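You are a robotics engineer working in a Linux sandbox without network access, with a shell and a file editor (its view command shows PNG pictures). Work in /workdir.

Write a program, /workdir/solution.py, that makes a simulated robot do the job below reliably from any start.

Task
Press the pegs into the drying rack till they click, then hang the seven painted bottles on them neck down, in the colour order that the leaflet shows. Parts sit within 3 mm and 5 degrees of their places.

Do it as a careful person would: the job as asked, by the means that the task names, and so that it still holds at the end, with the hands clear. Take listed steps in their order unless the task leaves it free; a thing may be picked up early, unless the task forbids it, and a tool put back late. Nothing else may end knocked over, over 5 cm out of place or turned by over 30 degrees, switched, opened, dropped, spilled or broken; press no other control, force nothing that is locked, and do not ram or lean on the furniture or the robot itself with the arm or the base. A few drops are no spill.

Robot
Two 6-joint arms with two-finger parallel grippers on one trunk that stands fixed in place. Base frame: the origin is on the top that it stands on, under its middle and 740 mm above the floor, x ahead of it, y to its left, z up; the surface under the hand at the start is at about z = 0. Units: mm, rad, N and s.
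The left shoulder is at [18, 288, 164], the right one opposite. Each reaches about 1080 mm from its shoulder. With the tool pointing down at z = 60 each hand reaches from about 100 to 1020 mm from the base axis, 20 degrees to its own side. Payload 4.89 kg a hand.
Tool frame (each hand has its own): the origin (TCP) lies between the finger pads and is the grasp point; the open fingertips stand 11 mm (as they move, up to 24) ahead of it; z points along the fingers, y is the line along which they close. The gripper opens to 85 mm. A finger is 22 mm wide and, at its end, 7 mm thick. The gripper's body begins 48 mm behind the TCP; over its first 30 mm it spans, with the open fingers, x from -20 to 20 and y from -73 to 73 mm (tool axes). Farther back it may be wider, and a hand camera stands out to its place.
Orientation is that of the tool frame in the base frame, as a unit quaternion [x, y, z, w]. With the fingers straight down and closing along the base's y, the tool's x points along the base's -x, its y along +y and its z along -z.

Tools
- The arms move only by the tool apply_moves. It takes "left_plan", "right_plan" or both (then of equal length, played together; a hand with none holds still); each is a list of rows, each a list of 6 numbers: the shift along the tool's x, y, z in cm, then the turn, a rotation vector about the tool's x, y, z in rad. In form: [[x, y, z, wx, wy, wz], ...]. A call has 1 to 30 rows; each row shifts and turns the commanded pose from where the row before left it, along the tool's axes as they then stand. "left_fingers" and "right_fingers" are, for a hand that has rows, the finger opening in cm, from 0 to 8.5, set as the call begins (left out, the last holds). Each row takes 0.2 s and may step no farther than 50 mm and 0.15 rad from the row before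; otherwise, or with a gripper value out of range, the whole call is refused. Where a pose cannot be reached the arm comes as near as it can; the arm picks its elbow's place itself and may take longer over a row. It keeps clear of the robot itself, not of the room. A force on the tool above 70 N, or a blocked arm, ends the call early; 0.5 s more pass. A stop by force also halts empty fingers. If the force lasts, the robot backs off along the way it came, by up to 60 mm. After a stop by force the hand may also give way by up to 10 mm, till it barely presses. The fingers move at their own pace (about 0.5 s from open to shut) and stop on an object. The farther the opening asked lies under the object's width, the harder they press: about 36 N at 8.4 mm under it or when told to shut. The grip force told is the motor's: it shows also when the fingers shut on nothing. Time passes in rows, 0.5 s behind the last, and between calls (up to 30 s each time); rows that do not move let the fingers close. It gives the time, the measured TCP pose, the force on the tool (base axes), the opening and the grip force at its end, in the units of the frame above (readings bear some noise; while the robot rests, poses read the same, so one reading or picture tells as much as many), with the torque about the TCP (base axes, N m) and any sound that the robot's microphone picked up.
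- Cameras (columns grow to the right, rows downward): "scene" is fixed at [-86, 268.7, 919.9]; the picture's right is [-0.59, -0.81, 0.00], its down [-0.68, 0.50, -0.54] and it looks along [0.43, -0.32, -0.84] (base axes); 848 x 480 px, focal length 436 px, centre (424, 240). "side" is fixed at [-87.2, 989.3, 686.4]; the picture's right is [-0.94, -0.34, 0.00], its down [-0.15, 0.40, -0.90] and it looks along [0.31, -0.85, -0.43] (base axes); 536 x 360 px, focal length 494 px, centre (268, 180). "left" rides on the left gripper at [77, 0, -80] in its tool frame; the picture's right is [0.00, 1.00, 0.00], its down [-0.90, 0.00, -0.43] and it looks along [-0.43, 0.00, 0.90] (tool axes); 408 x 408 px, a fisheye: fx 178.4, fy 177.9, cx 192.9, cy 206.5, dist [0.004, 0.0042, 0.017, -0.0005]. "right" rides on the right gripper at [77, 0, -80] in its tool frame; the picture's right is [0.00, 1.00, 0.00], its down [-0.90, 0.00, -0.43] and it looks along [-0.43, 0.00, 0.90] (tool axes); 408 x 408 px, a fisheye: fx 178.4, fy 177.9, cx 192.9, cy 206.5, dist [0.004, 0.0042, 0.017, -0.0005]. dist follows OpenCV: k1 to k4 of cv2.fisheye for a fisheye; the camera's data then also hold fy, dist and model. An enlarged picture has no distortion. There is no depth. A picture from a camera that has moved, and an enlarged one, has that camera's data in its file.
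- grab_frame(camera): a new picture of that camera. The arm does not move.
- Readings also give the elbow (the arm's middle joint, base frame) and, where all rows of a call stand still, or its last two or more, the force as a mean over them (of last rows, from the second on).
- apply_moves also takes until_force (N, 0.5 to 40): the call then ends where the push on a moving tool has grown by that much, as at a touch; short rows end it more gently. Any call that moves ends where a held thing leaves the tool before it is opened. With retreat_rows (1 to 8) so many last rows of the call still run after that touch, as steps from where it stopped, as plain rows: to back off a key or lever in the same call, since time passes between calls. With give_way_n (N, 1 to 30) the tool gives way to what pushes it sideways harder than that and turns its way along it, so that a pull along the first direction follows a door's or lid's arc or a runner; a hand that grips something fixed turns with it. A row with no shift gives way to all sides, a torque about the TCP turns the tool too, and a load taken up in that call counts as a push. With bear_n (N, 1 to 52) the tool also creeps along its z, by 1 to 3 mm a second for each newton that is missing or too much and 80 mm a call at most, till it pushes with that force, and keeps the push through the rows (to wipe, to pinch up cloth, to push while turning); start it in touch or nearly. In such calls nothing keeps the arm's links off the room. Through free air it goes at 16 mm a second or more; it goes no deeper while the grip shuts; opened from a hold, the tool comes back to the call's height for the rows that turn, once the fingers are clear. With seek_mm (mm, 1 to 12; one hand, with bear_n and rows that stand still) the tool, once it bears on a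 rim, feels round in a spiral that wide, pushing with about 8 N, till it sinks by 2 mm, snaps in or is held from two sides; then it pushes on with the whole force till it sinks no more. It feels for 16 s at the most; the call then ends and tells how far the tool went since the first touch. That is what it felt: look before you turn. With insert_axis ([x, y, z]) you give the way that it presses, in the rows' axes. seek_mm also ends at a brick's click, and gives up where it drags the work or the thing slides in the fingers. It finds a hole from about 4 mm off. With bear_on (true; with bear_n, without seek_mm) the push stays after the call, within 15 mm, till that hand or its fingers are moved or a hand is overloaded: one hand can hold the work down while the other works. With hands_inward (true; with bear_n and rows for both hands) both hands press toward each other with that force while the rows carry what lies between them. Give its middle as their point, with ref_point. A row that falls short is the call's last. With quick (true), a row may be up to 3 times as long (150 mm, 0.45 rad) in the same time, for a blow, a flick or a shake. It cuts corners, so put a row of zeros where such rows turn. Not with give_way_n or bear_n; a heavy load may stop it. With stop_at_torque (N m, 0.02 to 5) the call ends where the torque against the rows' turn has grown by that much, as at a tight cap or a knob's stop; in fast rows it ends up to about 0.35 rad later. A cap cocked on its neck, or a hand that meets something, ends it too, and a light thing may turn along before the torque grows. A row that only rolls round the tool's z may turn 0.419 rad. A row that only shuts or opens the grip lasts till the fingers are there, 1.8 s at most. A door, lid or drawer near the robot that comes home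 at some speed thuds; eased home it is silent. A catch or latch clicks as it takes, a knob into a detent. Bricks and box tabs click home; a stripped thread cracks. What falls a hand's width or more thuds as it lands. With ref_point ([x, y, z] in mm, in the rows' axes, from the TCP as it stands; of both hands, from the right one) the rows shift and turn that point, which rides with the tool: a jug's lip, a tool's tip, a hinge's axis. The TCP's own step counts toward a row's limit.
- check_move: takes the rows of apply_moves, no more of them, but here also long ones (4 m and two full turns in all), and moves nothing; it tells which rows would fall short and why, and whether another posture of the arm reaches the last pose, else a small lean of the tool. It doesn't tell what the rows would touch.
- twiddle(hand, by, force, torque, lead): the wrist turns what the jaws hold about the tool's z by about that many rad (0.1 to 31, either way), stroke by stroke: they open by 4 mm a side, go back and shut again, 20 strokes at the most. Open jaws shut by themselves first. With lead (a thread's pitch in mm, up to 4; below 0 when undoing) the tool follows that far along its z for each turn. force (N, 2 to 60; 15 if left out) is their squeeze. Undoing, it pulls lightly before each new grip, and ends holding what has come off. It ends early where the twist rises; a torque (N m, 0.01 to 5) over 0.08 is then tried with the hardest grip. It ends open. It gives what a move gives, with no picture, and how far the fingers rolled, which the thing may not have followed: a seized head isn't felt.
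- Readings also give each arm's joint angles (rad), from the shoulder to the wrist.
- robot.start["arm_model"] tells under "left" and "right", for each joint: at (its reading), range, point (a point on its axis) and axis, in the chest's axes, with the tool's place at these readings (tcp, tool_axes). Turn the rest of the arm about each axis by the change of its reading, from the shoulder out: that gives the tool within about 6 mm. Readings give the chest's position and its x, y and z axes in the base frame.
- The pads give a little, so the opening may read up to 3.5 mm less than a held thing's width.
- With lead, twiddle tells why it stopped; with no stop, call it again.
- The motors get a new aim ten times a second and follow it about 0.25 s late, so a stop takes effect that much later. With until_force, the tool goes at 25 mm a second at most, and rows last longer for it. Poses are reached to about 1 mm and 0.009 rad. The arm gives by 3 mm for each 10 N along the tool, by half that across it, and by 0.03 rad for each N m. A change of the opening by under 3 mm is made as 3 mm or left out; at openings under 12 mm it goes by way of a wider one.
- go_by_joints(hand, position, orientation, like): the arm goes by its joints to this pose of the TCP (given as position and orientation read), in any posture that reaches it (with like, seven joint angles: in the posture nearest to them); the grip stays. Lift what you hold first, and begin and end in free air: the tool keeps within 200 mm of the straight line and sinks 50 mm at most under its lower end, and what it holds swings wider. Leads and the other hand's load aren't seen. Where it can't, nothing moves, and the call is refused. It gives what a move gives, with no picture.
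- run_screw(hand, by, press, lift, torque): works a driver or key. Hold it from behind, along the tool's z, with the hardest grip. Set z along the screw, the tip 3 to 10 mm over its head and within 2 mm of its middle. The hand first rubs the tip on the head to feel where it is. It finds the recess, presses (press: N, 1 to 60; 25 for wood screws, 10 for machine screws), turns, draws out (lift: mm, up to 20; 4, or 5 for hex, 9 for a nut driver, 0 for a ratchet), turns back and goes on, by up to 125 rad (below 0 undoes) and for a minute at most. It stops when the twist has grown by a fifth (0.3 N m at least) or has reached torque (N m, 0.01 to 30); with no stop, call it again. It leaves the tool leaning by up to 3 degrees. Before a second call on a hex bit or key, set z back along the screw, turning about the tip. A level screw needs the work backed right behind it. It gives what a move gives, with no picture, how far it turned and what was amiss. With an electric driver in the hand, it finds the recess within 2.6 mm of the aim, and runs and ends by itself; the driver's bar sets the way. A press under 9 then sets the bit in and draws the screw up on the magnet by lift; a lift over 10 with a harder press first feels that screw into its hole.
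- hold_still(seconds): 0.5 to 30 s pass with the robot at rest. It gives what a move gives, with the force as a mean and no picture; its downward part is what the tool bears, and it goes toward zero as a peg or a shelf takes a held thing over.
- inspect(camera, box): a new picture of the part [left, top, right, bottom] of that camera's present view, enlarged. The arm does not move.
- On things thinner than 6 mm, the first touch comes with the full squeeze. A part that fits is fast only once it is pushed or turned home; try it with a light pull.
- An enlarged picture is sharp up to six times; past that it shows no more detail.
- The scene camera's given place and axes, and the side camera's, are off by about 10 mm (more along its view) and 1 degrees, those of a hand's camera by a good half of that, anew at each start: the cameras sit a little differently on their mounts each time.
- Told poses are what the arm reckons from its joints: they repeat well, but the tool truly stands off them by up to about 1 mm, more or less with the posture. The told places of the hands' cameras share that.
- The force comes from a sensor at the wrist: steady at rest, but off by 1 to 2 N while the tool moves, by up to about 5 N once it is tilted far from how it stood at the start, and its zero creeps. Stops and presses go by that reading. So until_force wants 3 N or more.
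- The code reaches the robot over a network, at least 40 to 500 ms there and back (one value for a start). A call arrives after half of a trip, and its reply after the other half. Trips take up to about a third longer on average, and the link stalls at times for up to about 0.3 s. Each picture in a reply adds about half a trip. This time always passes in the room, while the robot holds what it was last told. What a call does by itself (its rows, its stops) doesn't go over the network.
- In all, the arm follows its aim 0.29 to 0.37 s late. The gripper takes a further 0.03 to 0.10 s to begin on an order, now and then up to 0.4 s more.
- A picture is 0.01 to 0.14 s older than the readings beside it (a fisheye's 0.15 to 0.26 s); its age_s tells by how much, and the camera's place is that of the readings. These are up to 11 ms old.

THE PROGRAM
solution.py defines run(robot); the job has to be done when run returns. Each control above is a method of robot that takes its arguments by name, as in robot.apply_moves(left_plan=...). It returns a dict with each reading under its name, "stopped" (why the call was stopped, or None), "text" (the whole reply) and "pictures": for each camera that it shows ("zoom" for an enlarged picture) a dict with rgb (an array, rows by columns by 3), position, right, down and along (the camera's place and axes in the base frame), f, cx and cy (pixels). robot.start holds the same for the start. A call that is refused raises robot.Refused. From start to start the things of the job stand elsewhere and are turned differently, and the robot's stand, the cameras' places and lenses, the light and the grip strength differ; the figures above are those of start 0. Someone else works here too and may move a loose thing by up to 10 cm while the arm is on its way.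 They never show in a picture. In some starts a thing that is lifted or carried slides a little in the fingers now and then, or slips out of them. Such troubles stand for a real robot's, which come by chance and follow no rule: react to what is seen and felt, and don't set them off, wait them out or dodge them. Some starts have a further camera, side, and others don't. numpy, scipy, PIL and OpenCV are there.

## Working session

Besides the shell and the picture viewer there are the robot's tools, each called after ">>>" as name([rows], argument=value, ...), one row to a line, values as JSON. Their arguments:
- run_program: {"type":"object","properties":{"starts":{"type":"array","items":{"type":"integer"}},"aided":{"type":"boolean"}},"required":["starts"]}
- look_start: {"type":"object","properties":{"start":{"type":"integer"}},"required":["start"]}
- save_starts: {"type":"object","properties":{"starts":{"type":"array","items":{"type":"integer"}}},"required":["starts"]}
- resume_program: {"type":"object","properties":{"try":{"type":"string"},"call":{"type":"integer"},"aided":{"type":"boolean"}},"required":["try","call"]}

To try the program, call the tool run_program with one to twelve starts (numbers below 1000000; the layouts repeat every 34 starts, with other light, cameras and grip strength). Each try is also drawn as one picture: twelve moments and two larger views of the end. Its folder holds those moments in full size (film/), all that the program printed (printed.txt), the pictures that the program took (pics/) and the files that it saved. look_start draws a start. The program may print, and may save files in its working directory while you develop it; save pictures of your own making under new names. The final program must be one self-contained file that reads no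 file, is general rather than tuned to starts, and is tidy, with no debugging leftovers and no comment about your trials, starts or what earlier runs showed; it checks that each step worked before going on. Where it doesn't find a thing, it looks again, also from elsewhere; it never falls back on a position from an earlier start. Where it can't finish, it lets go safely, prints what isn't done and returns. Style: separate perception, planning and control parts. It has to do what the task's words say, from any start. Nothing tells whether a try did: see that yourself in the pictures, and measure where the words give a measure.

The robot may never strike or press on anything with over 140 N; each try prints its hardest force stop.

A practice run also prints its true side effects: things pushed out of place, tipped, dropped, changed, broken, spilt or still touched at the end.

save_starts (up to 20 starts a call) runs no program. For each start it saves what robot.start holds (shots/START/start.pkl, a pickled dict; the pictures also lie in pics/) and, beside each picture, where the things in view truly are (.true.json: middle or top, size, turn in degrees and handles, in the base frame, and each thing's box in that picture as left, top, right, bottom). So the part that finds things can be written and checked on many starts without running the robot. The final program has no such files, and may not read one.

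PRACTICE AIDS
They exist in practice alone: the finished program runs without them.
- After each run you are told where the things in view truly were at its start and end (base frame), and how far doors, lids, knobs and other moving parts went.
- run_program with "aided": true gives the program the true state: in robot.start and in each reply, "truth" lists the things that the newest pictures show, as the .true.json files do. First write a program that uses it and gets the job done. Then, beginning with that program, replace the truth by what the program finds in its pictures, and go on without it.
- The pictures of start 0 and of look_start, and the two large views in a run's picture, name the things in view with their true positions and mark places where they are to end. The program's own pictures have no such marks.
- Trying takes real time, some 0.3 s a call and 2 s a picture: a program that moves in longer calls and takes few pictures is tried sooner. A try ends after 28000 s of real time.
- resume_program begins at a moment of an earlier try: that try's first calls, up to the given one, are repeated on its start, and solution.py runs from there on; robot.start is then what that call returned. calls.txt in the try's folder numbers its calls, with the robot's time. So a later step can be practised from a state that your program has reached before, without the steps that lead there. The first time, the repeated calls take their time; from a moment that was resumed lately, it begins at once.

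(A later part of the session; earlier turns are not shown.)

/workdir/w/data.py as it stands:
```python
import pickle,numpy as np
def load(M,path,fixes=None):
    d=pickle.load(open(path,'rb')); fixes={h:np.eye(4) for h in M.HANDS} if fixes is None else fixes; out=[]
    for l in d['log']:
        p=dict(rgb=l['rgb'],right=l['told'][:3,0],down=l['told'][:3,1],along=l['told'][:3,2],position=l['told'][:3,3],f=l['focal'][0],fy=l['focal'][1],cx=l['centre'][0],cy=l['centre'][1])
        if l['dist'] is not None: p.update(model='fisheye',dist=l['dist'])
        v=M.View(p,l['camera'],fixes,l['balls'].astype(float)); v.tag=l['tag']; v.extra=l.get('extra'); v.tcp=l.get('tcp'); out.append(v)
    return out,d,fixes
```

View /workdir/w/a.png

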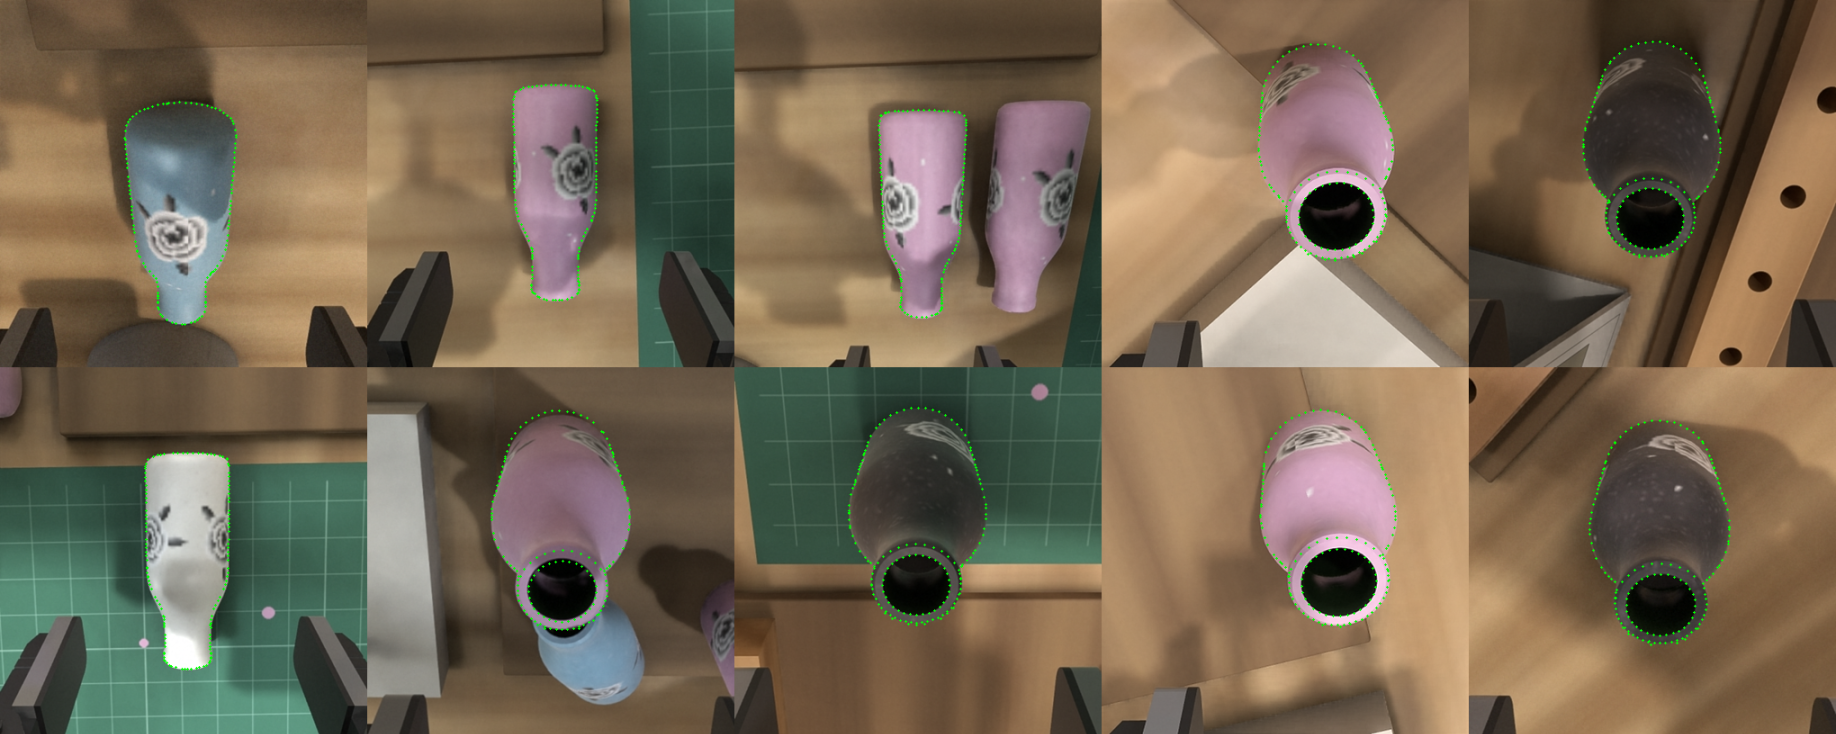

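```bash
cd /workdir; wc -l src/* w/*.py; cat src/a_head.py src/b_parts.py src/c1_view.py
```

```text
    83 src/a_head.py
   106 src/b_parts.py
    80 src/c1_view.py
    77 src/c2_rack.py
   188 src/c3_outline.py
   325 src/d1_plan.py
   201 src/d2_grips.py
    41 src/d3_choice.py
   165 src/e_control.py
   119 src/f_mover.py
   142 src/h_handler.py
    40 w/basic.py
    43 w/cal0.py
    21 w/cal1.py
    15 w/cam.py
    45 w/collect.py
     8 w/data.py
    14 w/ds.py
    37 w/fake.py
    51 w/kin.py
     7 w/lib.py
   172 w/lib0.py
   423 w/lib1.py
    12 w/mont.py
    10 w/p1.py
    12 w/p2.py
    24 w/p3.py
     9 w/t1.py
    27 w/t2.py
    12 w/t3.py
    13 w/t4.py
    17 w/t5.py
     8 w/t6.py
    10 w/t7.py
    21 w/t8.py
    34 w/task_map.py
   128 w/task_truth.py
    16 w/truth.py
    20 w/world.py
  2776 total
"""Press the pegs into the drying rack and hang the painted bottles on them, neck down.

Units are mm, rad, N and s. A pose is a 4 x 4 matrix in the base frame.
"""
import itertools
from dataclasses import dataclass, field, replace
from functools import cached_property

import cv2
import numpy as np
from scipy import ndimage, optimize
from scipy.spatial.transform import Rotation

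X, Y, Z = np.eye(3)
HANDS = ("left", "right")


class Trouble(Exception):
    """A step did not work out."""


def unit(v):
    v = np.asarray(v, float)
    return v / np.maximum(np.linalg.norm(v, axis=-1, keepdims=True), 1e-12)


def dot(a, b):
    return np.sum(np.multiply(a, b), axis=-1)


def norm(v):
    return np.linalg.norm(v, axis=-1)


def heading(angle):
    """The level unit vector(s) at that angle from the base's x."""
    return np.stack([np.cos(angle), np.sin(angle), np.zeros_like(angle)], -1)


def pose_of(position, x, z):
    """Pose(s) from an origin, a z axis and an x axis that is made square to it."""
    position, x, z = np.broadcast_arrays(np.asarray(position, float), x, unit(z))
    x = unit(x - dot(x, z)[..., None] * z)
    pose = np.zeros(z.shape[:-1] + (4, 4))
    pose[..., :3, :] = np.stack([x, np.cross(z, x), z, position], -1)
    pose[..., 3, 3] = 1
    return pose


def pose_from_vector(vector):
    """Pose(s) from six numbers: a shift and a rotation vector."""
    vector = np.asarray(vector, float)
    pose = np.zeros(vector.shape[:-1] + (4, 4))
    pose[..., :3, :3] = Rotation.from_rotvec(vector[..., 3:]).as_matrix()
    pose[..., :3, 3], pose[..., 3, 3] = vector[..., :3], 1
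    return pose


def step_between(start, end):
    """Shift and rotation vector that lead from one pose to the other, in the first one's axes."""
    step = np.linalg.inv(start) @ end
    return np.r_[step[:3, 3], Rotation.from_matrix(step[:3, :3]).as_rotvec()]


def shifted(pose, shift):
    pose = np.array(pose)
    pose[..., :3, 3] += shift
    return pose


def place(pose, points):
    return np.asarray(points) @ pose[:3, :3].T + pose[:3, 3]


def across(axis):
    """Two unit vectors square to the axis and to each other; the first one is level."""
    first = X if abs(axis[2]) > 0.999 else np.cross(Z, axis)
    first = unit(first - dot(first, axis) * axis)
    return first, np.cross(axis, first)


def angle_between(a, b):
    return np.arccos(np.clip(dot(unit(a), unit(b)), -1, 1))


# ======================================================================================
# The things of the job
# ======================================================================================

@dataclass(frozen=True)
class Shape:
    """A body of revolution, given as (height, radius) from its foot up."""

    name: str
    profile: tuple
    bore: float = 0.0

    @property
    def length(self):
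        return self.profile[-1][0]

    @property
    def radius(self):
        return max(radius for _, radius in self.profile)

    def radius_at(self, height):
        return np.interp(height, *zip(*self.profile))


CORDIAL = Shape("cordial bottle", ((0, 21), (1, 23), (4, 24), (72, 24), (78, 23.4), (84, 21.2), (90, 18), (96, 15),
                                   (102, 12.6), (108, 11.5), (124, 11.5), (126, 12), (129, 12), (130, 11.2)), 9)
MINI = Shape("mini bottle", ((0, 17), (1, 19), (4, 20), (53, 20), (58, 19.5), (63, 18), (68, 15.6), (73, 13.2),
                             (78, 11.8), (82, 11.5), (94, 11.5), (96, 12), (99, 12), (100, 11.2)), 9)
LONG_PEG = Shape("long peg", ((0, 3.5), (1.5, 5), (163.5, 5), (165, 3.5)))
SHORT_PEG = Shape("short peg", ((0, 3.5), (1.5, 5), (133.5, 5), (135, 3.5)))
BOTTLES = (CORDIAL, MINI)
PEGS = (LONG_PEG, SHORT_PEG)

RACK_SIZE = np.array([140.0, 300.0, 28.0])
HOLE_RADIUS, HOLE_DEPTH = 5.5, 20.0
# The places in the rack's frame (x toward the row of three), each row from the left, with what belongs there.
HOLES = np.array([[36, y, 0] for y in (70, 0, -70)] + [[-36, y, 0] for y in (105, 35, -35, -105)], float)
PEG_FOR = (LONG_PEG,) * 3 + (SHORT_PEG,) * 4
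BOTTLE_FOR = (CORDIAL,) * 3 + (MINI,) * 4
BASE_THICKNESS = 4.0
BOARD_TOP = 9.0
HOLDER_TOP, HOLDER_FLOOR, HOLDER_WIDTH = 44.0, 12.0, 32.0


@dataclass(eq=False)
class Part:
    """A peg or a bottle: the middle of its foot, and the way from there to its other end."""

    shape: Shape
    foot: np.ndarray
    axis: np.ndarray
    colour: str = ""

    def point(self, height):
        return self.foot + np.multiply.outer(height, self.axis)

    @property
    def middle(self):
        return self.point(self.shape.length / 2)

    @property
    def end(self):
        return self.point(self.shape.length)

    @property
    def lying(self):
        return abs(self.axis[2]) < 0.7

    def moved(self, pose):
        return replace(self, foot=place(pose, self.foot), axis=pose[:3, :3] @ self.axis)

    def reversed(self):
        return replace(self, foot=self.end, axis=-self.axis)

    def __str__(self):
        return f"{self.colour} {self.shape.name}".strip()


@dataclass
class Bench:
    """What is known of the table: the rack's top, the colour for each of its places, what is fixed as boxes (pose,
    half size), the loose parts, by place the pegs and bottles that are in the rack, and where a peg has clicked."""

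    rack: np.ndarray = None
    order: list = None
    boxes: dict = field(default_factory=dict)
    loose: list = field(default_factory=list)
    pegs: dict = field(default_factory=dict)
    bottles: dict = field(default_factory=dict)
    clicked: set = field(default_factory=set)

    @property
    def parts(self):
        return [*self.loose, *self.pegs.values(), *self.bottles.values()]

    def hole(self, index):
        return place(self.rack, HOLES[index])

    def seated_peg(self, index):
        return Part(PEG_FOR[index], self.hole(index) - HOLE_DEPTH * Z, Z)

    def hung_bottle(self, index):
        peg = self.pegs.get(index) or self.seated_peg(index)
        return Part(BOTTLE_FOR[index], peg.end + BASE_THICKNESS * peg.axis, -peg.axis, self.order[index])


# ======================================================================================
# Perception: pictures and their geometry
# ======================================================================================

class View:
    """A picture with its camera's geometry. A hand camera's told pose is corrected by fixes[camera]."""

    def __init__(self, picture, camera, fixes, balls):
        self.camera, self.fixes, self.balls = camera, fixes, balls
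        self.rgb = np.asarray(picture["rgb"])
        self.told = np.eye(4)
        self.told[:3] = np.array([picture[key] for key in ("right", "down", "along", "position")]).T
        self.told[:3, :3] = Rotation.from_matrix(self.told[:3, :3]).as_matrix()
        self.focal = np.array([picture["f"], picture.get("fy", picture["f"])], float)
        self.centre = np.array([picture["cx"], picture["cy"]], float)
        self.dist = np.array(picture["dist"], float) if picture.get("model") == "fisheye" else None
        self.size = np.array(self.rgb.shape[1::-1])

    @property
    def pose(self):
        return self.told @ self.fixes[self.camera] if self.camera in self.fixes else self.told

    @property
    def eye(self):
        return self.pose[:3, 3]

    @cached_property
    def edges(self):
        return Edges(self.rgb)

    def bent(self, angle):
        return angle * np.polyval(np.r_[self.dist[::-1], 1], angle ** 2)

    def project(self, points, pose=None):
        pose = self.pose if pose is None else pose
        local = (np.asarray(points) - pose[:3, 3]) @ pose[:3, :3]
        if self.dist is None:
            return self.centre + self.focal * local[..., :2] / np.maximum(local[..., 2:], 1e-3)
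        aside = np.maximum(norm(local[..., :2]), 1e-9)
        return self.centre + self.focal * local[..., :2] * (self.bent(np.arctan2(aside, local[..., 2])) / aside)[..., None]

    def rays(self, pixels):
        flat = (np.asarray(pixels, float) - self.centre) / self.focal
        if self.dist is not None:
            aside, angles = np.maximum(norm(flat), 1e-9), np.linspace(0, 1.5, 300)
            flat = flat * (np.tan(np.interp(aside, self.bent(angles), angles)) / aside)[..., None]
        return unit(np.concatenate([flat, np.ones_like(flat[..., :1])], -1)) @ self.pose[:3, :3].T

    def on_level(self, pixels, height):
        """Where the rays through these pixels meet the level plane at that height."""
        rays = self.rays(pixels)
        return self.eye + rays * ((height - self.eye[2]) / np.minimum(rays[..., 2:], -1e-3))

    def scale(self, point):
        """Pixels per mm at that point."""
        return self.focal[0] / norm(np.asarray(point) - self.eye)

    def holds(self, pixels, border=2):
        inside = ((pixels >= border) & (pixels <= self.size - 1 - border)).all(-1)
        return inside if self.dist is None else inside & (norm(pixels - self.centre) < 0.49 * self.size[0])


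def sample(image, pixels):
    """The image's values at an array of pixel positions."""
    flat = np.asarray(pixels, np.float32).reshape(-1, 2)
    padded = np.zeros((-(-len(flat) // 1024) * 1024, 2), np.float32)
    padded[:len(flat)] = np.clip(flat, -1, 1e4)
    values = cv2.remap(image, padded.reshape(-1, 1024, 2), None, cv2.INTER_LINEAR, borderMode=cv2.BORDER_REPLICATE)
    return values.reshape((-1,) + image.shape[2:])[:len(flat)].reshape(np.shape(pixels)[:-1] + image.shape[2:])


def hidden(eye, points, balls):
    """Whether one of the balls (x, y, z, radius) lies on the line from the eye to each point."""
    lines, offsets = np.asarray(points) - eye, balls[:, :3] - eye
    keep = norm(offsets) > balls[:, 3] + 12
    offsets, radius = offsets[keep], balls[keep, 3]
    along = unit(lines) @ offsets.T
    return ((along > 0) & (along < norm(lines)[..., None]) & (dot(offsets, offsets) - along ** 2 < radius ** 2)).any(-1)
```

```bash
cd /workdir; cat src/c2_rack.py src/c3_outline.py
```

```text
# ======================================================================================
# Perception: the rack's holes, and the hand cameras' mounts
# ======================================================================================

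def hole_spots(view):
    """Pixel middles of the dark round spots that would have a hole's size on the rack's top."""
    grey = cv2.GaussianBlur(view.rgb.astype(np.float32).mean(2), (0, 0), 0.7)
    width = int(np.clip(4.5 * HOLE_RADIUS * view.scale(view.on_level(view.centre, RACK_SIZE[2])), 7, 90)) | 1
    ground = cv2.morphologyEx(grey, cv2.MORPH_CLOSE, np.ones((width, width)))
    labels, _ = ndimage.label(ndimage.binary_fill_holes(grey < 0.68 * ground))
    spots = []
    for label, box in enumerate(ndimage.find_objects(labels), 1):
        pixels = np.argwhere(labels[box] == label)[:, ::-1] + [box[1].start, box[0].start]
        if len(pixels) > 10 and view.holds(pixels).all():
            points = view.on_level(pixels, RACK_SIZE[2])[:, :2]
            low, high = 2 * np.sqrt(np.abs(np.linalg.eigvalsh(np.cov(points.T)))) / HOLE_RADIUS
            if low > 0.7 and high < min(1.35, 1.35 * low):
                spots.append(view.project(np.r_[points.mean(0), RACK_SIZE[2]]))
    return np.reshape(spots, (-1, 2))


def match_pattern(points, pattern, scales, tolerance):
    """Lay a pattern on as many of the points as can be; all are complex numbers. Returns how many of its points are
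    met, its origin and its turn."""
    best = (0, 0.0, 0j, 0.0)
    one, two = np.nonzero(~np.eye(len(points), dtype=bool))
    for a, b in itertools.combinations(pattern, 2):
        factor = (points[two] - points[one]) / (b - a)
        keep = (np.abs(factor) > scales[0]) & (np.abs(factor) < scales[1])
        factor, origin = factor[keep], (points[one] - factor * a)[keep]
        if keep.any():
            misses = np.abs((origin[:, None] + factor[:, None] * pattern)[..., None] - points).min(-1)
            count, spread = (misses < tolerance).sum(1), np.minimum(misses, tolerance).sum(1)
            k = np.lexsort((spread, -count))[0]
            best = max(best, (count[k], -spread[k], origin[k], np.angle(factor[k])), key=lambda match: match[:2])
    return best[0], best[2], best[3]


def find_rack(views):
    """The rough pose of the empty rack's top, or None."""
    points = np.concatenate([view.on_level(hole_spots(view), RACK_SIZE[2]) for view in views])
    count, origin, turn = match_pattern(points[:, :2] @ [1, 1j], HOLES[:, :2] @ [1, 1j], (0.93, 1.07), 5.0)
    return pose_of([origin.real, origin.imag, RACK_SIZE[2]], heading(turn), Z) if count == len(HOLES) else None


def match_holes(view, spots, rack, tolerance):
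    """The holes that have a spot within so many mm of them: their numbers, and the spots."""
    misses = norm(place(rack, HOLES)[:, None] - view.on_level(spots, rack[2, 3]))
    found = np.flatnonzero((misses < tolerance).any(1))
    return found, spots[misses[found].argmin(1)] if len(found) else spots[:0]


def calibrate(views, rack, fixes):
    """Fit the rack's pose and the cameras' mounts to the holes in these views; the arm may stand a little off its
    told place in each. The fixes are set. Returns the rack's pose and, by camera, how many views agree with it."""
    spots, start = [hole_spots(view) for view in views], rack
    spread = np.r_[50, 50, 0.7, 0.3, np.tile([5, 5, 10, 0.008, 0.008, 0.008], 2), np.full(3 * len(views), 0.7)]

    def unpack(vector):
        fixes.update(zip(HANDS, map(pose_from_vector, vector[4:16].reshape(2, 6))))
        return start @ pose_from_vector(np.r_[vector[:3], 0, 0, vector[3]])

    def misses(vector):
        holes = place(unpack(vector), HOLES)
        return [(view.project(holes[found] + off) - pixels) / view.scale(holes[found])[:, None]
                for view, (found, pixels), off in zip(views, matches, vector[16:].reshape(-1, 3))]

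    vector = np.zeros(len(spread))
    for tolerance in (22, 6, 4):
        matches = [match_holes(view, seen, unpack(vector), tolerance) for view, seen in zip(views, spots)]
        vector = optimize.least_squares(lambda v: np.r_[np.concatenate(misses(v)).ravel() / 0.2, v / spread], vector,
                                        loss="soft_l1", f_scale=2.0, x_scale=spread).x
    agreeing = [view.camera for view, miss, off in zip(views, misses(vector), vector[16:].reshape(-1, 3))
                if (norm(miss) < 1).sum() >= 4 and norm(off) < 3.5]
    return unpack(vector), {hand: agreeing.count(hand) for hand in HANDS}


# ======================================================================================
# Perception: laying known outlines on a picture's edges
# ======================================================================================

class Edges:
    """How clear an edge of each direction is at each pixel of a picture, from 0 to 1."""

    DIRECTIONS, FAINT = 12, 0.012

    def __init__(self, rgb):
        red, green, blue = np.moveaxis(np.log(cv2.GaussianBlur(rgb.astype(np.float32), (0, 0), 0.9) + 14), -1, 0)
        tones = np.dstack([(red + green + blue) / 3, 1.5 * (red - green), red + green - 2 * blue])
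        self.slopes = np.stack([cv2.Sobel(tones, -1, *way, scale=1 / 8) for way in ((1, 0), (0, 1))], -1)
        dx, dy = self.slopes[..., 0], self.slopes[..., 1]
        cos2, sin2 = (dx * dx - dy * dy).sum(2), 2 * (dx * dy).sum(2)
        energy = cv2.GaussianBlur((dx * dx + dy * dy).sum(2), (0, 0), 3)
        strength, angle = np.hypot(cos2, sin2), np.arctan2(sin2, cos2)
        clarity = np.minimum(strength / (2 * energy + self.FAINT ** 2), 1)
        self.maps = {0: np.array([255 * clarity * np.exp(4 * (np.cos(angle - 2 * np.pi * k / self.DIRECTIONS) - 1))
                                  for k in range(self.DIRECTIONS)]).astype(np.uint8)}

    def within(self, reach):
        """The clearest edges within about so many pixels."""
        reach = int(np.clip(reach, 0, 16) + 0.4)
        if reach not in self.maps:
            disc = cv2.getStructuringElement(cv2.MORPH_ELLIPSE, (2 * reach + 1,) * 2)
            self.maps[reach] = np.array([cv2.blur(cv2.dilate(one, disc), (reach | 1,) * 2) for one in self.maps[0]])
        return self.maps[reach]

    def at(self, pixels, normals, reach):
        maps = self.within(reach)
        direction = np.rint(np.arctan2(normals[..., 1], normals[..., 0]) / np.pi * self.DIRECTIONS).astype(int)
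        x, y = (np.clip(np.rint(pixels[..., k]), 0, maps.shape[2 - k] - 1).astype(int) for k in (0, 1))
        return maps[direction % self.DIRECTIONS, y, x] / 255

    def nearest(self, pixels, normals, reach):
        """How far along each normal the likeliest edge lies, in pixels, and how clear it is."""
        steps = np.arange(-reach - 0.5, reach + 0.6, 0.25)
        along = np.array([-1.5, 0, 1.5])[:, None, None] * (normals[:, ::-1] * [1, -1])
        lines = (pixels + along)[:, :, None] + steps[:, None] * normals[:, None]
        slope = sum(sample(np.ascontiguousarray(self.slopes[..., k]), lines).mean(0) * normals[:, k, None, None] for k in (0, 1))
        slope = norm(slope)
        peaks = np.pad((slope[:, 1:-1] >= slope[:, :-2]) & (slope[:, 1:-1] >= slope[:, 2:]), ((0, 0), (1, 1)))
        best = (peaks * np.minimum(slope, 6 * self.FAINT) * np.exp(-0.5 * (steps / reach) ** 2)).argmax(1)
        near = np.maximum(slope - 0.8 * slope[np.arange(len(best)), best, None], 0) * (np.abs(steps - steps[best, None]) < 1.3)
        shift = near @ steps / np.maximum(near.sum(1), 1e-9)
        return shift, peaks.any(1) * self.at(pixels + shift[:, None] * normals, normals, 0)


def ring(middle, axis, radius, count):
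    """Points on a circle, and its tangents there."""
    first, second = across(axis)
    turns = np.arange(count)[:, None] * 2 * np.pi / count
    outward = np.cos(turns) * first + np.sin(turns) * second
    return middle + radius * outward, np.cross(axis, outward)


def part_outline(part, eye):
    """Points on a part's outline as it is seen from the eye, and the outline's tangents there."""
    shape, axis = part.shape, part.axis
    up = dot(eye - part.foot, axis)
    toward = eye - part.foot - up * axis
    height = np.arange(3, shape.length - 2, 2.0)
    radius, slope = shape.radius_at(height), (shape.radius_at(height + 2) - shape.radius_at(height - 2)) / 4
    cosine = (radius - slope * (height - up)) / max(norm(toward), 1e-6)
    height, radius, slope, cosine = (values[np.abs(cosine) < 0.95, None] for values in (height, radius, slope, cosine))
    pieces = []
    for side in (-1, 1):
        outward = cosine * unit(toward) + side * np.sqrt(1 - cosine ** 2) * np.cross(axis, unit(toward))
        pieces.append((part.point(height[:, 0]) + radius * outward, unit(outward - slope * axis)))
    for height, radius in shape.profile:
        points, tangents = ring(part.point(height), axis, radius, 48)
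        normals = unit(np.cross(tangents, points - eye))
        pieces.append((points, normals * np.sign(dot(normals, points - part.point(height)))[:, None]))
    points, normals = map(np.concatenate, zip(*pieces))
    sight = unit(points - eye)
    depths = np.sinh(np.linspace(-4, 4, 41))[:, None, None] * shape.length / 30
    clear = part_distance(points + 0.15 * normals + depths * sight, part).min(0) > 0
    pieces = [(points[clear], np.cross(sight, normals)[clear])]
    if shape.bore and dot(unit(eye - part.end), axis) > 0.35:
        pieces += [ring(part.end, axis, radius, 32) for radius in (shape.bore, shape.radius_at(shape.length - 1))]
    return tuple(map(np.concatenate, zip(*pieces)))


def part_balls(parts):
    """Balls (x, y, z, radius) that fill these parts."""
    return np.reshape([(*part.point(height), part.shape.radius_at(height)) for part in parts
                       for height in np.arange(0.7 * part.shape.radius, part.shape.length - 4, 0.6 * part.shape.radius + 2)], (-1, 4))


class Trace:
    """An outline in one view: evenly spread points of it that can be seen, with their tangents."""

    def __init__(self, view, points, tangents, screens):
        pixels = view.project(points)
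        spacing = max(4.0, np.ptp(pixels, axis=0).max() / 45)
        turn = np.arctan2(*(view.project(points + 0.1 * tangents) - pixels).T) % np.pi
        even = np.unique(np.c_[pixels // spacing, turn // 0.8], axis=0, return_index=True)[1]
        seen = even[view.holds(pixels[even], 4) & ~hidden(view.eye, points[even], np.r_[view.balls, screens])]
        self.view, self.points, self.tangents, self.share = view, points[seen], tangents[seen], len(seen) / len(even)
        self.scale = view.scale(points.mean(0))

    def lines(self, poses):
        """Pixels and normals of the outline when it is moved by each of the poses."""
        turns = np.swapaxes(poses[..., :3, :3], -1, -2)
        points = self.points @ turns + poses[..., None, :3, 3]
        pixels = self.view.project(points)
        return pixels, unit(self.view.project(points + 0.1 * self.tangents @ turns) - pixels)[..., ::-1] * [1, -1]

    def clarity(self, poses, reach):
        """How clear an edge each point has within so many mm."""
        pixels, normals = self.lines(poses)
        return self.view.edges.at(pixels, normals, reach * self.scale) * self.view.holds(pixels)


@dataclass
class Fit:
    """The move that lays an outline best on the edges, the edges' mean clarity along it, and in how many views' worth
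    of pictures it can be seen."""

    move: np.ndarray
    clarity: float = 0.0
    seen: float = 0.0


def fit_outline(views, outline, frame, spread, screens=np.zeros((0, 4)), tries=1500):
    """Find the move of a thing that lays its outline on the edges of these views.

    outline(move, eye) gives its points and tangents. Spread tells how far it may be shifted along and turned about each
    axis of the frame, as standard deviations. Screens are balls that may hide it."""
    spread, random = np.asarray(spread, float), np.random.default_rng(0)
    free = np.flatnonzero(spread)

    def moves(vectors):
        full = np.zeros(vectors.shape[:-1] + (6,))
        full[..., free] = vectors * spread[free]
        return frame @ pose_from_vector(full) @ np.linalg.inv(frame)

    def traced(vector):
        traces = [Trace(view, *outline(moves(vector), view.eye), screens) for view in views]
        return [trace for trace in traces if trace.share > 0.2], np.linalg.inv(moves(vector))

    def clarity(vectors, reach):
        return np.concatenate([trace.clarity(moves(vectors) @ back, reach) for trace in traces], -1).mean(-1)

    def shifts(vector):
        return np.concatenate([dot(trace.lines(moves(vector) @ back)[0] - pixels, normals)
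                               for trace, (pixels, normals) in zip(traces, lines)])

    vector = np.zeros(len(free))
    traces, back = traced(vector)
    if not traces:
        return Fit(np.eye(4))
    lines = [trace.lines(np.eye(4)) for trace in traces]
    scales = np.concatenate([np.full(len(trace.points), trace.scale) for trace in traces])
    slopes = np.array([shifts(0.01 * step) / 0.01 / scales for step in np.eye(len(free))]).T
    # The search starts wide on blurred edges and narrows, most in those directions in which the outline moves most.
    stiffness = slopes.T @ slopes / len(slopes)
    reach, finest = 0.45 * np.sqrt(np.trace(stiffness) / len(free)), 1.2 / np.median(scales)
    vectors = random.normal(size=(tries, len(free))) * random.uniform(0.3, 1.6, (tries, 1))
    while True:
        worth = clarity(vectors, max(reach, finest)) - 0.004 * dot(vectors, vectors)
        best = vectors[np.argsort(-worth)[:tries // 30]]
        if reach < 0.7 * finest:
            break
        scatter = np.linalg.cholesky(np.linalg.inv(4 * np.eye(len(free)) + stiffness / (0.6 * reach) ** 2))
        vectors, reach = np.r_[best, np.repeat(best, 14, 0) + random.normal(size=(14 * len(best), len(free))) @ scatter.T], reach * 0.55
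    vector = best[0]
    for reach in (4, 2.5, 2):
        traces, back = traced(vector)
        if not traces:
            return Fit(np.eye(4))
        lines = [trace.lines(np.eye(4)) for trace in traces]
        wanted, weight = map(np.concatenate, zip(*[trace.view.edges.nearest(*line, reach) for trace, line in zip(traces, lines)]))
        slopes, step = np.array([shifts(vector + 0.01 * step) / 0.01 for step in np.eye(len(free))]).T, np.zeros(len(free))
        for _ in range(6):
            trust = 0.25 * weight / (1 + ((slopes @ step - wanted) / (0.3 * reach)) ** 2)
            step = np.linalg.solve(slopes.T * trust @ slopes + np.eye(len(free)), slopes.T @ (trust * wanted) - vector)
        vector = vector + step
    return Fit(moves(vector), clarity(vector, finest), sum(trace.share for trace in traces))


def fit_part(views, part, frame, spread, others=(), tries=1500):
    """The part where its outline lies best on the edges, and the fit."""
    fit = fit_outline(views, lambda move, eye: part_outline(part.moved(move), eye), frame, spread, part_balls(others), tries)
    return part.moved(fit.move), fit
```

```bash
cd /workdir; cat w/task_truth.py w/ds.py w/lib.py w/mk.sh
```

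```text
import pickle
def part_of(t):
    sh={s.name:s for s in BOTTLES+PEGS}.get(t['name'])
    if sh is None: return None
    c=np.array(t['centre'],float); y=np.radians(t['yaw']); ti=np.radians(t['tilt'])
    a=np.array([np.sin(y)*np.sin(ti),-np.cos(y)*np.sin(ti),np.cos(ti)])
    if t['tilt']<3: a=Z.copy()
    if abs(t['tilt']-90)<4: a=unit(a*[1,1,0])
    return Part(sh,c-a*sh.length/2,a)
class Scout:
    def __init__(s,rig,mover,bench): s.rig,s.mover,s.bench=rig,mover,bench; s.log=[]
    def keep(s,tag,v,extra=None):
        s.log.append(dict(tag=tag,camera=v.camera,rgb=v.rgb,told=v.told,focal=v.focal,centre=v.centre,dist=v.dist,balls=v.balls.astype(np.float32),tcp=s.rig.pose(v.camera),extra=extra,gap=s.rig.gap(v.camera),time=s.rig.state['time']))
    def truth(s,h):
        s.last=s.rig.robot.grab_frame(camera=h).get('truth',[])
        for t in s.last:
            if t['name']=='drying rack' and s.bench.rack is not None and norm(t['centre'][:2]-s.bench.rack[:2,3])>1.5: print('RACK',t['centre'],t['yaw'])
        return s.last
    def overview(s,th,tag=''):
        rig,mv=s.rig,s.mover
        for h,y in (('left',130),('left',400),('right',-130),('right',-400),('right',-660),('left',-130)):
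            T=np.array([330,y,0.])
            try: mv.look_from([h],T,(460,540),(0,0.25,0.5,0.75),lambda p,l:4000*-l[:,2])
            except Trouble as e: print('NOLOOK',h,y); continue
            s.keep(tag+'wide',rig.picture(h))
            for dx in (-130,130):
                for dy in (-115,115): s.keep(tag+'tile',rig.close_up(h,T+[dx,dy,0],165))
            for t in s.truth(h):
                if not any(t['name']==u['name'] and norm(np.subtract(t['centre'],u['centre']))<15 for u in th): th.append(t)
        return th
    def survey(s):
        rig,mv,B=s.rig,s.mover,s.bench; th=list(rig.robot.start['truth'])
        B.boxes={i:b for i,b in enumerate([(pose_of([510,0,0],X,Z),np.array([250,2000,180])),(pose_of([640,0,0],X,Z),np.array([150,2000,270])),(pose_of([1170,0,0],X,Z),np.array([500,2000,2000]))])}
        for h in HANDS: rig.arms[h].pans=(min(rig.joints(h)[0],0)-0.02,3)
        for h in HANDS: mv.unfold(h)
        th=s.overview(th)
        s.th=th
        parts=[p for p in map(part_of,th) if p is not None]
        P=np.array([p.middle for p in parts if p.shape in PEGS]); bc=P.mean(0)-[110,0,0]
        for p in parts:
            if p.lying and p.axis@(p.middle-bc)<0: p.foot,p.axis=p.end,-p.axis
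        B.loose=parts; B.order=['']*7
        B.rack=rack=pose_of([280 if P[:,0].mean()>430 else 230,round((P[:,1].max()-126+340-15)/50)*50+15,28.],X,Z)
        L=([t for t in th if 'leaflet' in t['name'] and 'drying' in t['name']]+[dict(centre=[rack[0,3]+335,rack[1,3]-90,133],yaw=-90)])[0]
        c=np.array(L['centre']); f=heading(np.radians(L['yaw']+90)); left=np.cross(Z,f)
        up=np.cos(0.54)*Z+np.sin(0.54)*f; n=np.cross(left,up); foot=c*[1,1,0]-96*f
        d=unit(P[np.argmax(P[:,1])]-P[np.argmin(P[:,1])])*[1,1,0]
        B.boxes=dict(rack=(shifted(rack,-14*Z),RACK_SIZE/2),leaflet=(pose_of(foot+up*155+n*60+left*600,n,up),np.array([60,810,155.])),wall=(pose_of(c+f*600,f,Z),np.array([500,3000,3000.])),holder=(pose_of(P.mean(0)*[1,1,0]+22*Z,d,Z),np.array([150,16,22.])))
        mv.limit_pans()
        for h in HANDS:
            seen=[];seenl=[]
            for k in range(4):
                def merit(p,l):
                    if not seen: return 0*l[:,2]
                    d=np.min([Rotation.from_matrix(q[:3,:3].T@p[:,:3,:3]).magnitude() for q in seen],0)
                    dl=np.min([angle_between(l,q) for q in seenl],0)
                    return 900*np.minimum(d,1.3)+1500*np.minimum(dl,0.6)
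                mv.look_from([h],rack[:3,3],(260,340),(0,0.4,0.7),merit)
                seen.append(rig.pose(h)); v=rig.close_up(h,place(rack,HOLES),22); seenl.append(unit(rack[:3,3]-v.eye)); s.keep('cal',v)
    def confirm(s,hand,part):
        rig=s.rig; s.keep('confirm',rig.close_up(hand,[part.foot,part.end],part.shape.radius+15),(part.shape.name,part.foot,part.axis))
        ps=[p for p in map(part_of,s.truth(hand)) if p is not None and p.shape is part.shape]
        s.log[-1]['truth']=s.last
        if not ps: return part
        p=min(ps,key=lambda p:norm(p.middle-part.middle))
        if p.axis@part.axis<0: p=p.reversed()
        if norm(p.middle-part.middle)>5:
            print('MOVED',part,part.middle,'->',[q.middle for q in ps]); 
            ps=[q for q in ps if all(norm(q.middle-o.middle)>5 for o in s.bench.parts)]
            if ps: s.bench.loose[s.bench.loose.index(part)]=ps[0]
            raise Moved('moved')
        return p
    def measure_load(s,hand,helper=None):
        rig=s.rig; p=rig.load[hand].moved(rig.pose(hand))
        for h in (hand,helper):
            if h: s.keep('load',rig.close_up(h,[p.foot,p.end],p.shape.radius+15),(p.shape.name,p.foot,p.axis,hand))
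        ts=[t for t in s.truth(hand) if t['name']==p.shape.name]
        if ts:
            t=min(ts,key=lambda t:norm(t['centre']-p.middle)); s.log[-1]['truth']=t
            off=t['centre']-p.middle
            if norm(off)>3.5 and norm(off)<40: print('SLIP'); rig.load[hand]=replace(p,foot=p.foot+off).moved(np.linalg.inv(rig.pose(hand)))
            norm(off)<2.2 and abs(t['tilt']-np.degrees(angle_between(p.axis,Z)))<2.5 or print('  load',hand,round(rig.state['time']),'off',((t['centre']-p.middle)@rig.pose(hand)[:3,:3]).round(1),'tilt',t['tilt'],round(np.degrees(angle_between(p.axis,Z))),'gap',rig.gap(hand),'F',rig.force(hand))
def run(robot):
    import contextlib,traceback
    with open('out.txt','w',buffering=1) as f, contextlib.redirect_stdout(f):
        try: run_(robot)
        except Exception: traceback.print_exc(file=f)
    print(open('out.txt').read()[-200:])
def run_(robot):
    rig=Rig(robot); B=Bench(); mv=Mover(rig,B); sc=Scout(rig,mv,B); H=Handler(rig,mv,sc,B)
    try:
        sc.survey(); print('surveyed',rig.state['time'])
        for attempt in range(24):
            mv.limit_pans()
            if len(B.pegs)<7: groups=[{i:B.seated_peg(i) for i in r if i not in B.pegs} for r in (range(3),range(3,7))]
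            else: groups=[{i:B.hung_bottle(i) for i in r if i not in B.bottles} for r in (range(3),range(3,7))]
            if not any(groups): break
            e=None
            for i,g in {**groups[0],**groups[1]}.items():
                e=choose_errand(g,[p for p in B.loose if p.shape is g.shape],rig.arms,{h:rig.joints(h) for h in HANDS},mv.room())
                if e: e.index=i; break
            if e is None: print('NO ERRAND',[(p.shape.name,p.middle.round().tolist(),p.lying) for p in B.loose],[np.round(a.pans,2) for a in rig.arms.values()],B.rack[:2,3],[list(g) for g in groups]); pickle.dump((B,rig.arms,{h:rig.joints(h) for h in HANDS}),open('/tmp/x/stuck%d.pkl'%getattr(robot,'n',0),'wb')) if hasattr(robot,'n') else 0; break
            print(round(rig.state['time']),e.index,e.part,e.part.middle.round(),e.pick.hand,round(e.pick.grip.height),e.pick.grip.load.axis.round(1),round(e.pick.opening),'>',e.mount.hand,e.mount.grip.load.axis.round(1))
            try: H.take(e.part,e.pick)
            except Dropped: raise
            except Trouble as x: print('TROUBLE',x); continue
            mv.limit_pans()
            def persist(f,*a):
                for k in range(3):
                    try: return f(*a)
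                    except Dropped: raise
                    except Trouble as x:
                        print('TROUBLE',x)
                        if k==2 or 'stopped' in str(x): raise
            if e.pick.hand!=e.mount.hand: persist(H.pass_on,e.pick.hand,e.mount.grip,e.mount.raised)
            if e.part.shape in PEGS: persist(H.plant_peg,e.mount.hand,e.index); persist(H.press_peg,e.index)
            else: persist(H.hang_bottle,e.mount.hand,e.index)
        print('DONE',len(B.pegs),len(B.bottles),rig.state['time'])
        for h in HANDS: mv.rise(h,380)
        for lean in (0.5,0.9):
            h=mv.look_from(HANDS,B.rack[:3,3]+80*Z,(380,450),(lean,)); sc.keep('end',rig.close_up(h,B.rack[:3,3]+80*Z,190))
    except Dropped as x:
        print('DROPPED',x,rig.state['time'],rig.state['text'][-300:])
        for h in HANDS: mv.rise(h,380)
        sc.th2=sc.overview([],'re'); sc.log[-1]['truth']=sc.th2; print([(t['name'],t['centre'],t['tilt']) for t in sc.th2])
    finally:
        pickle.dump(dict(log=sc.log,truth=sc.th),open('log.pkl','wb'))
from lib import *
import data,numpy as np,cv2,mont,time,pickle,os,truth
np.set_printoptions(suppress=True,precision=2,linewidth=220)
RUNS=[f'011_start{s}' for s in (40,42,47,51,55,64,67,37,34,48,36,61)]+[f'009_start{s}' for s in (12,8,6,0,14,22)]
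def true_rack(M,th):
    P=np.array([t['centre'] for t in th if 'peg' in t['name']])
    return M.pose_of([280 if P[:,0].mean()>430 else 230,round((P[:,1].max()-126+340-15)/50)*50+15,28.],M.X,M.Z)
def get(M,run,cal=True):
    V,d,fx=data.load(M,f'/workdir/runs/{run}/log.pkl')
    for v,l in zip(V,d['log']): v.l=l
    if cal:
        f=f'/workdir/runs/{run}/fix.pkl'
        if os.path.exists(f): fx.update(pickle.load(open(f,'rb')))
    return V,d,fx
import sys,types,glob,os
sys.path[:0]=['/workdir','/workdir/w']
def build(skip=()):
    M=types.ModuleType('M'); sys.modules['M']=M
    for f in sorted(glob.glob('/workdir/src/*.py')):
        if not os.path.basename(f).startswith(tuple(skip)) : exec(compile(open(f).read(),f,'exec'),M.__dict__)
    return M
#!/bin/sh
cd /workdir; cat src/*.py "$@" > solution.py
```

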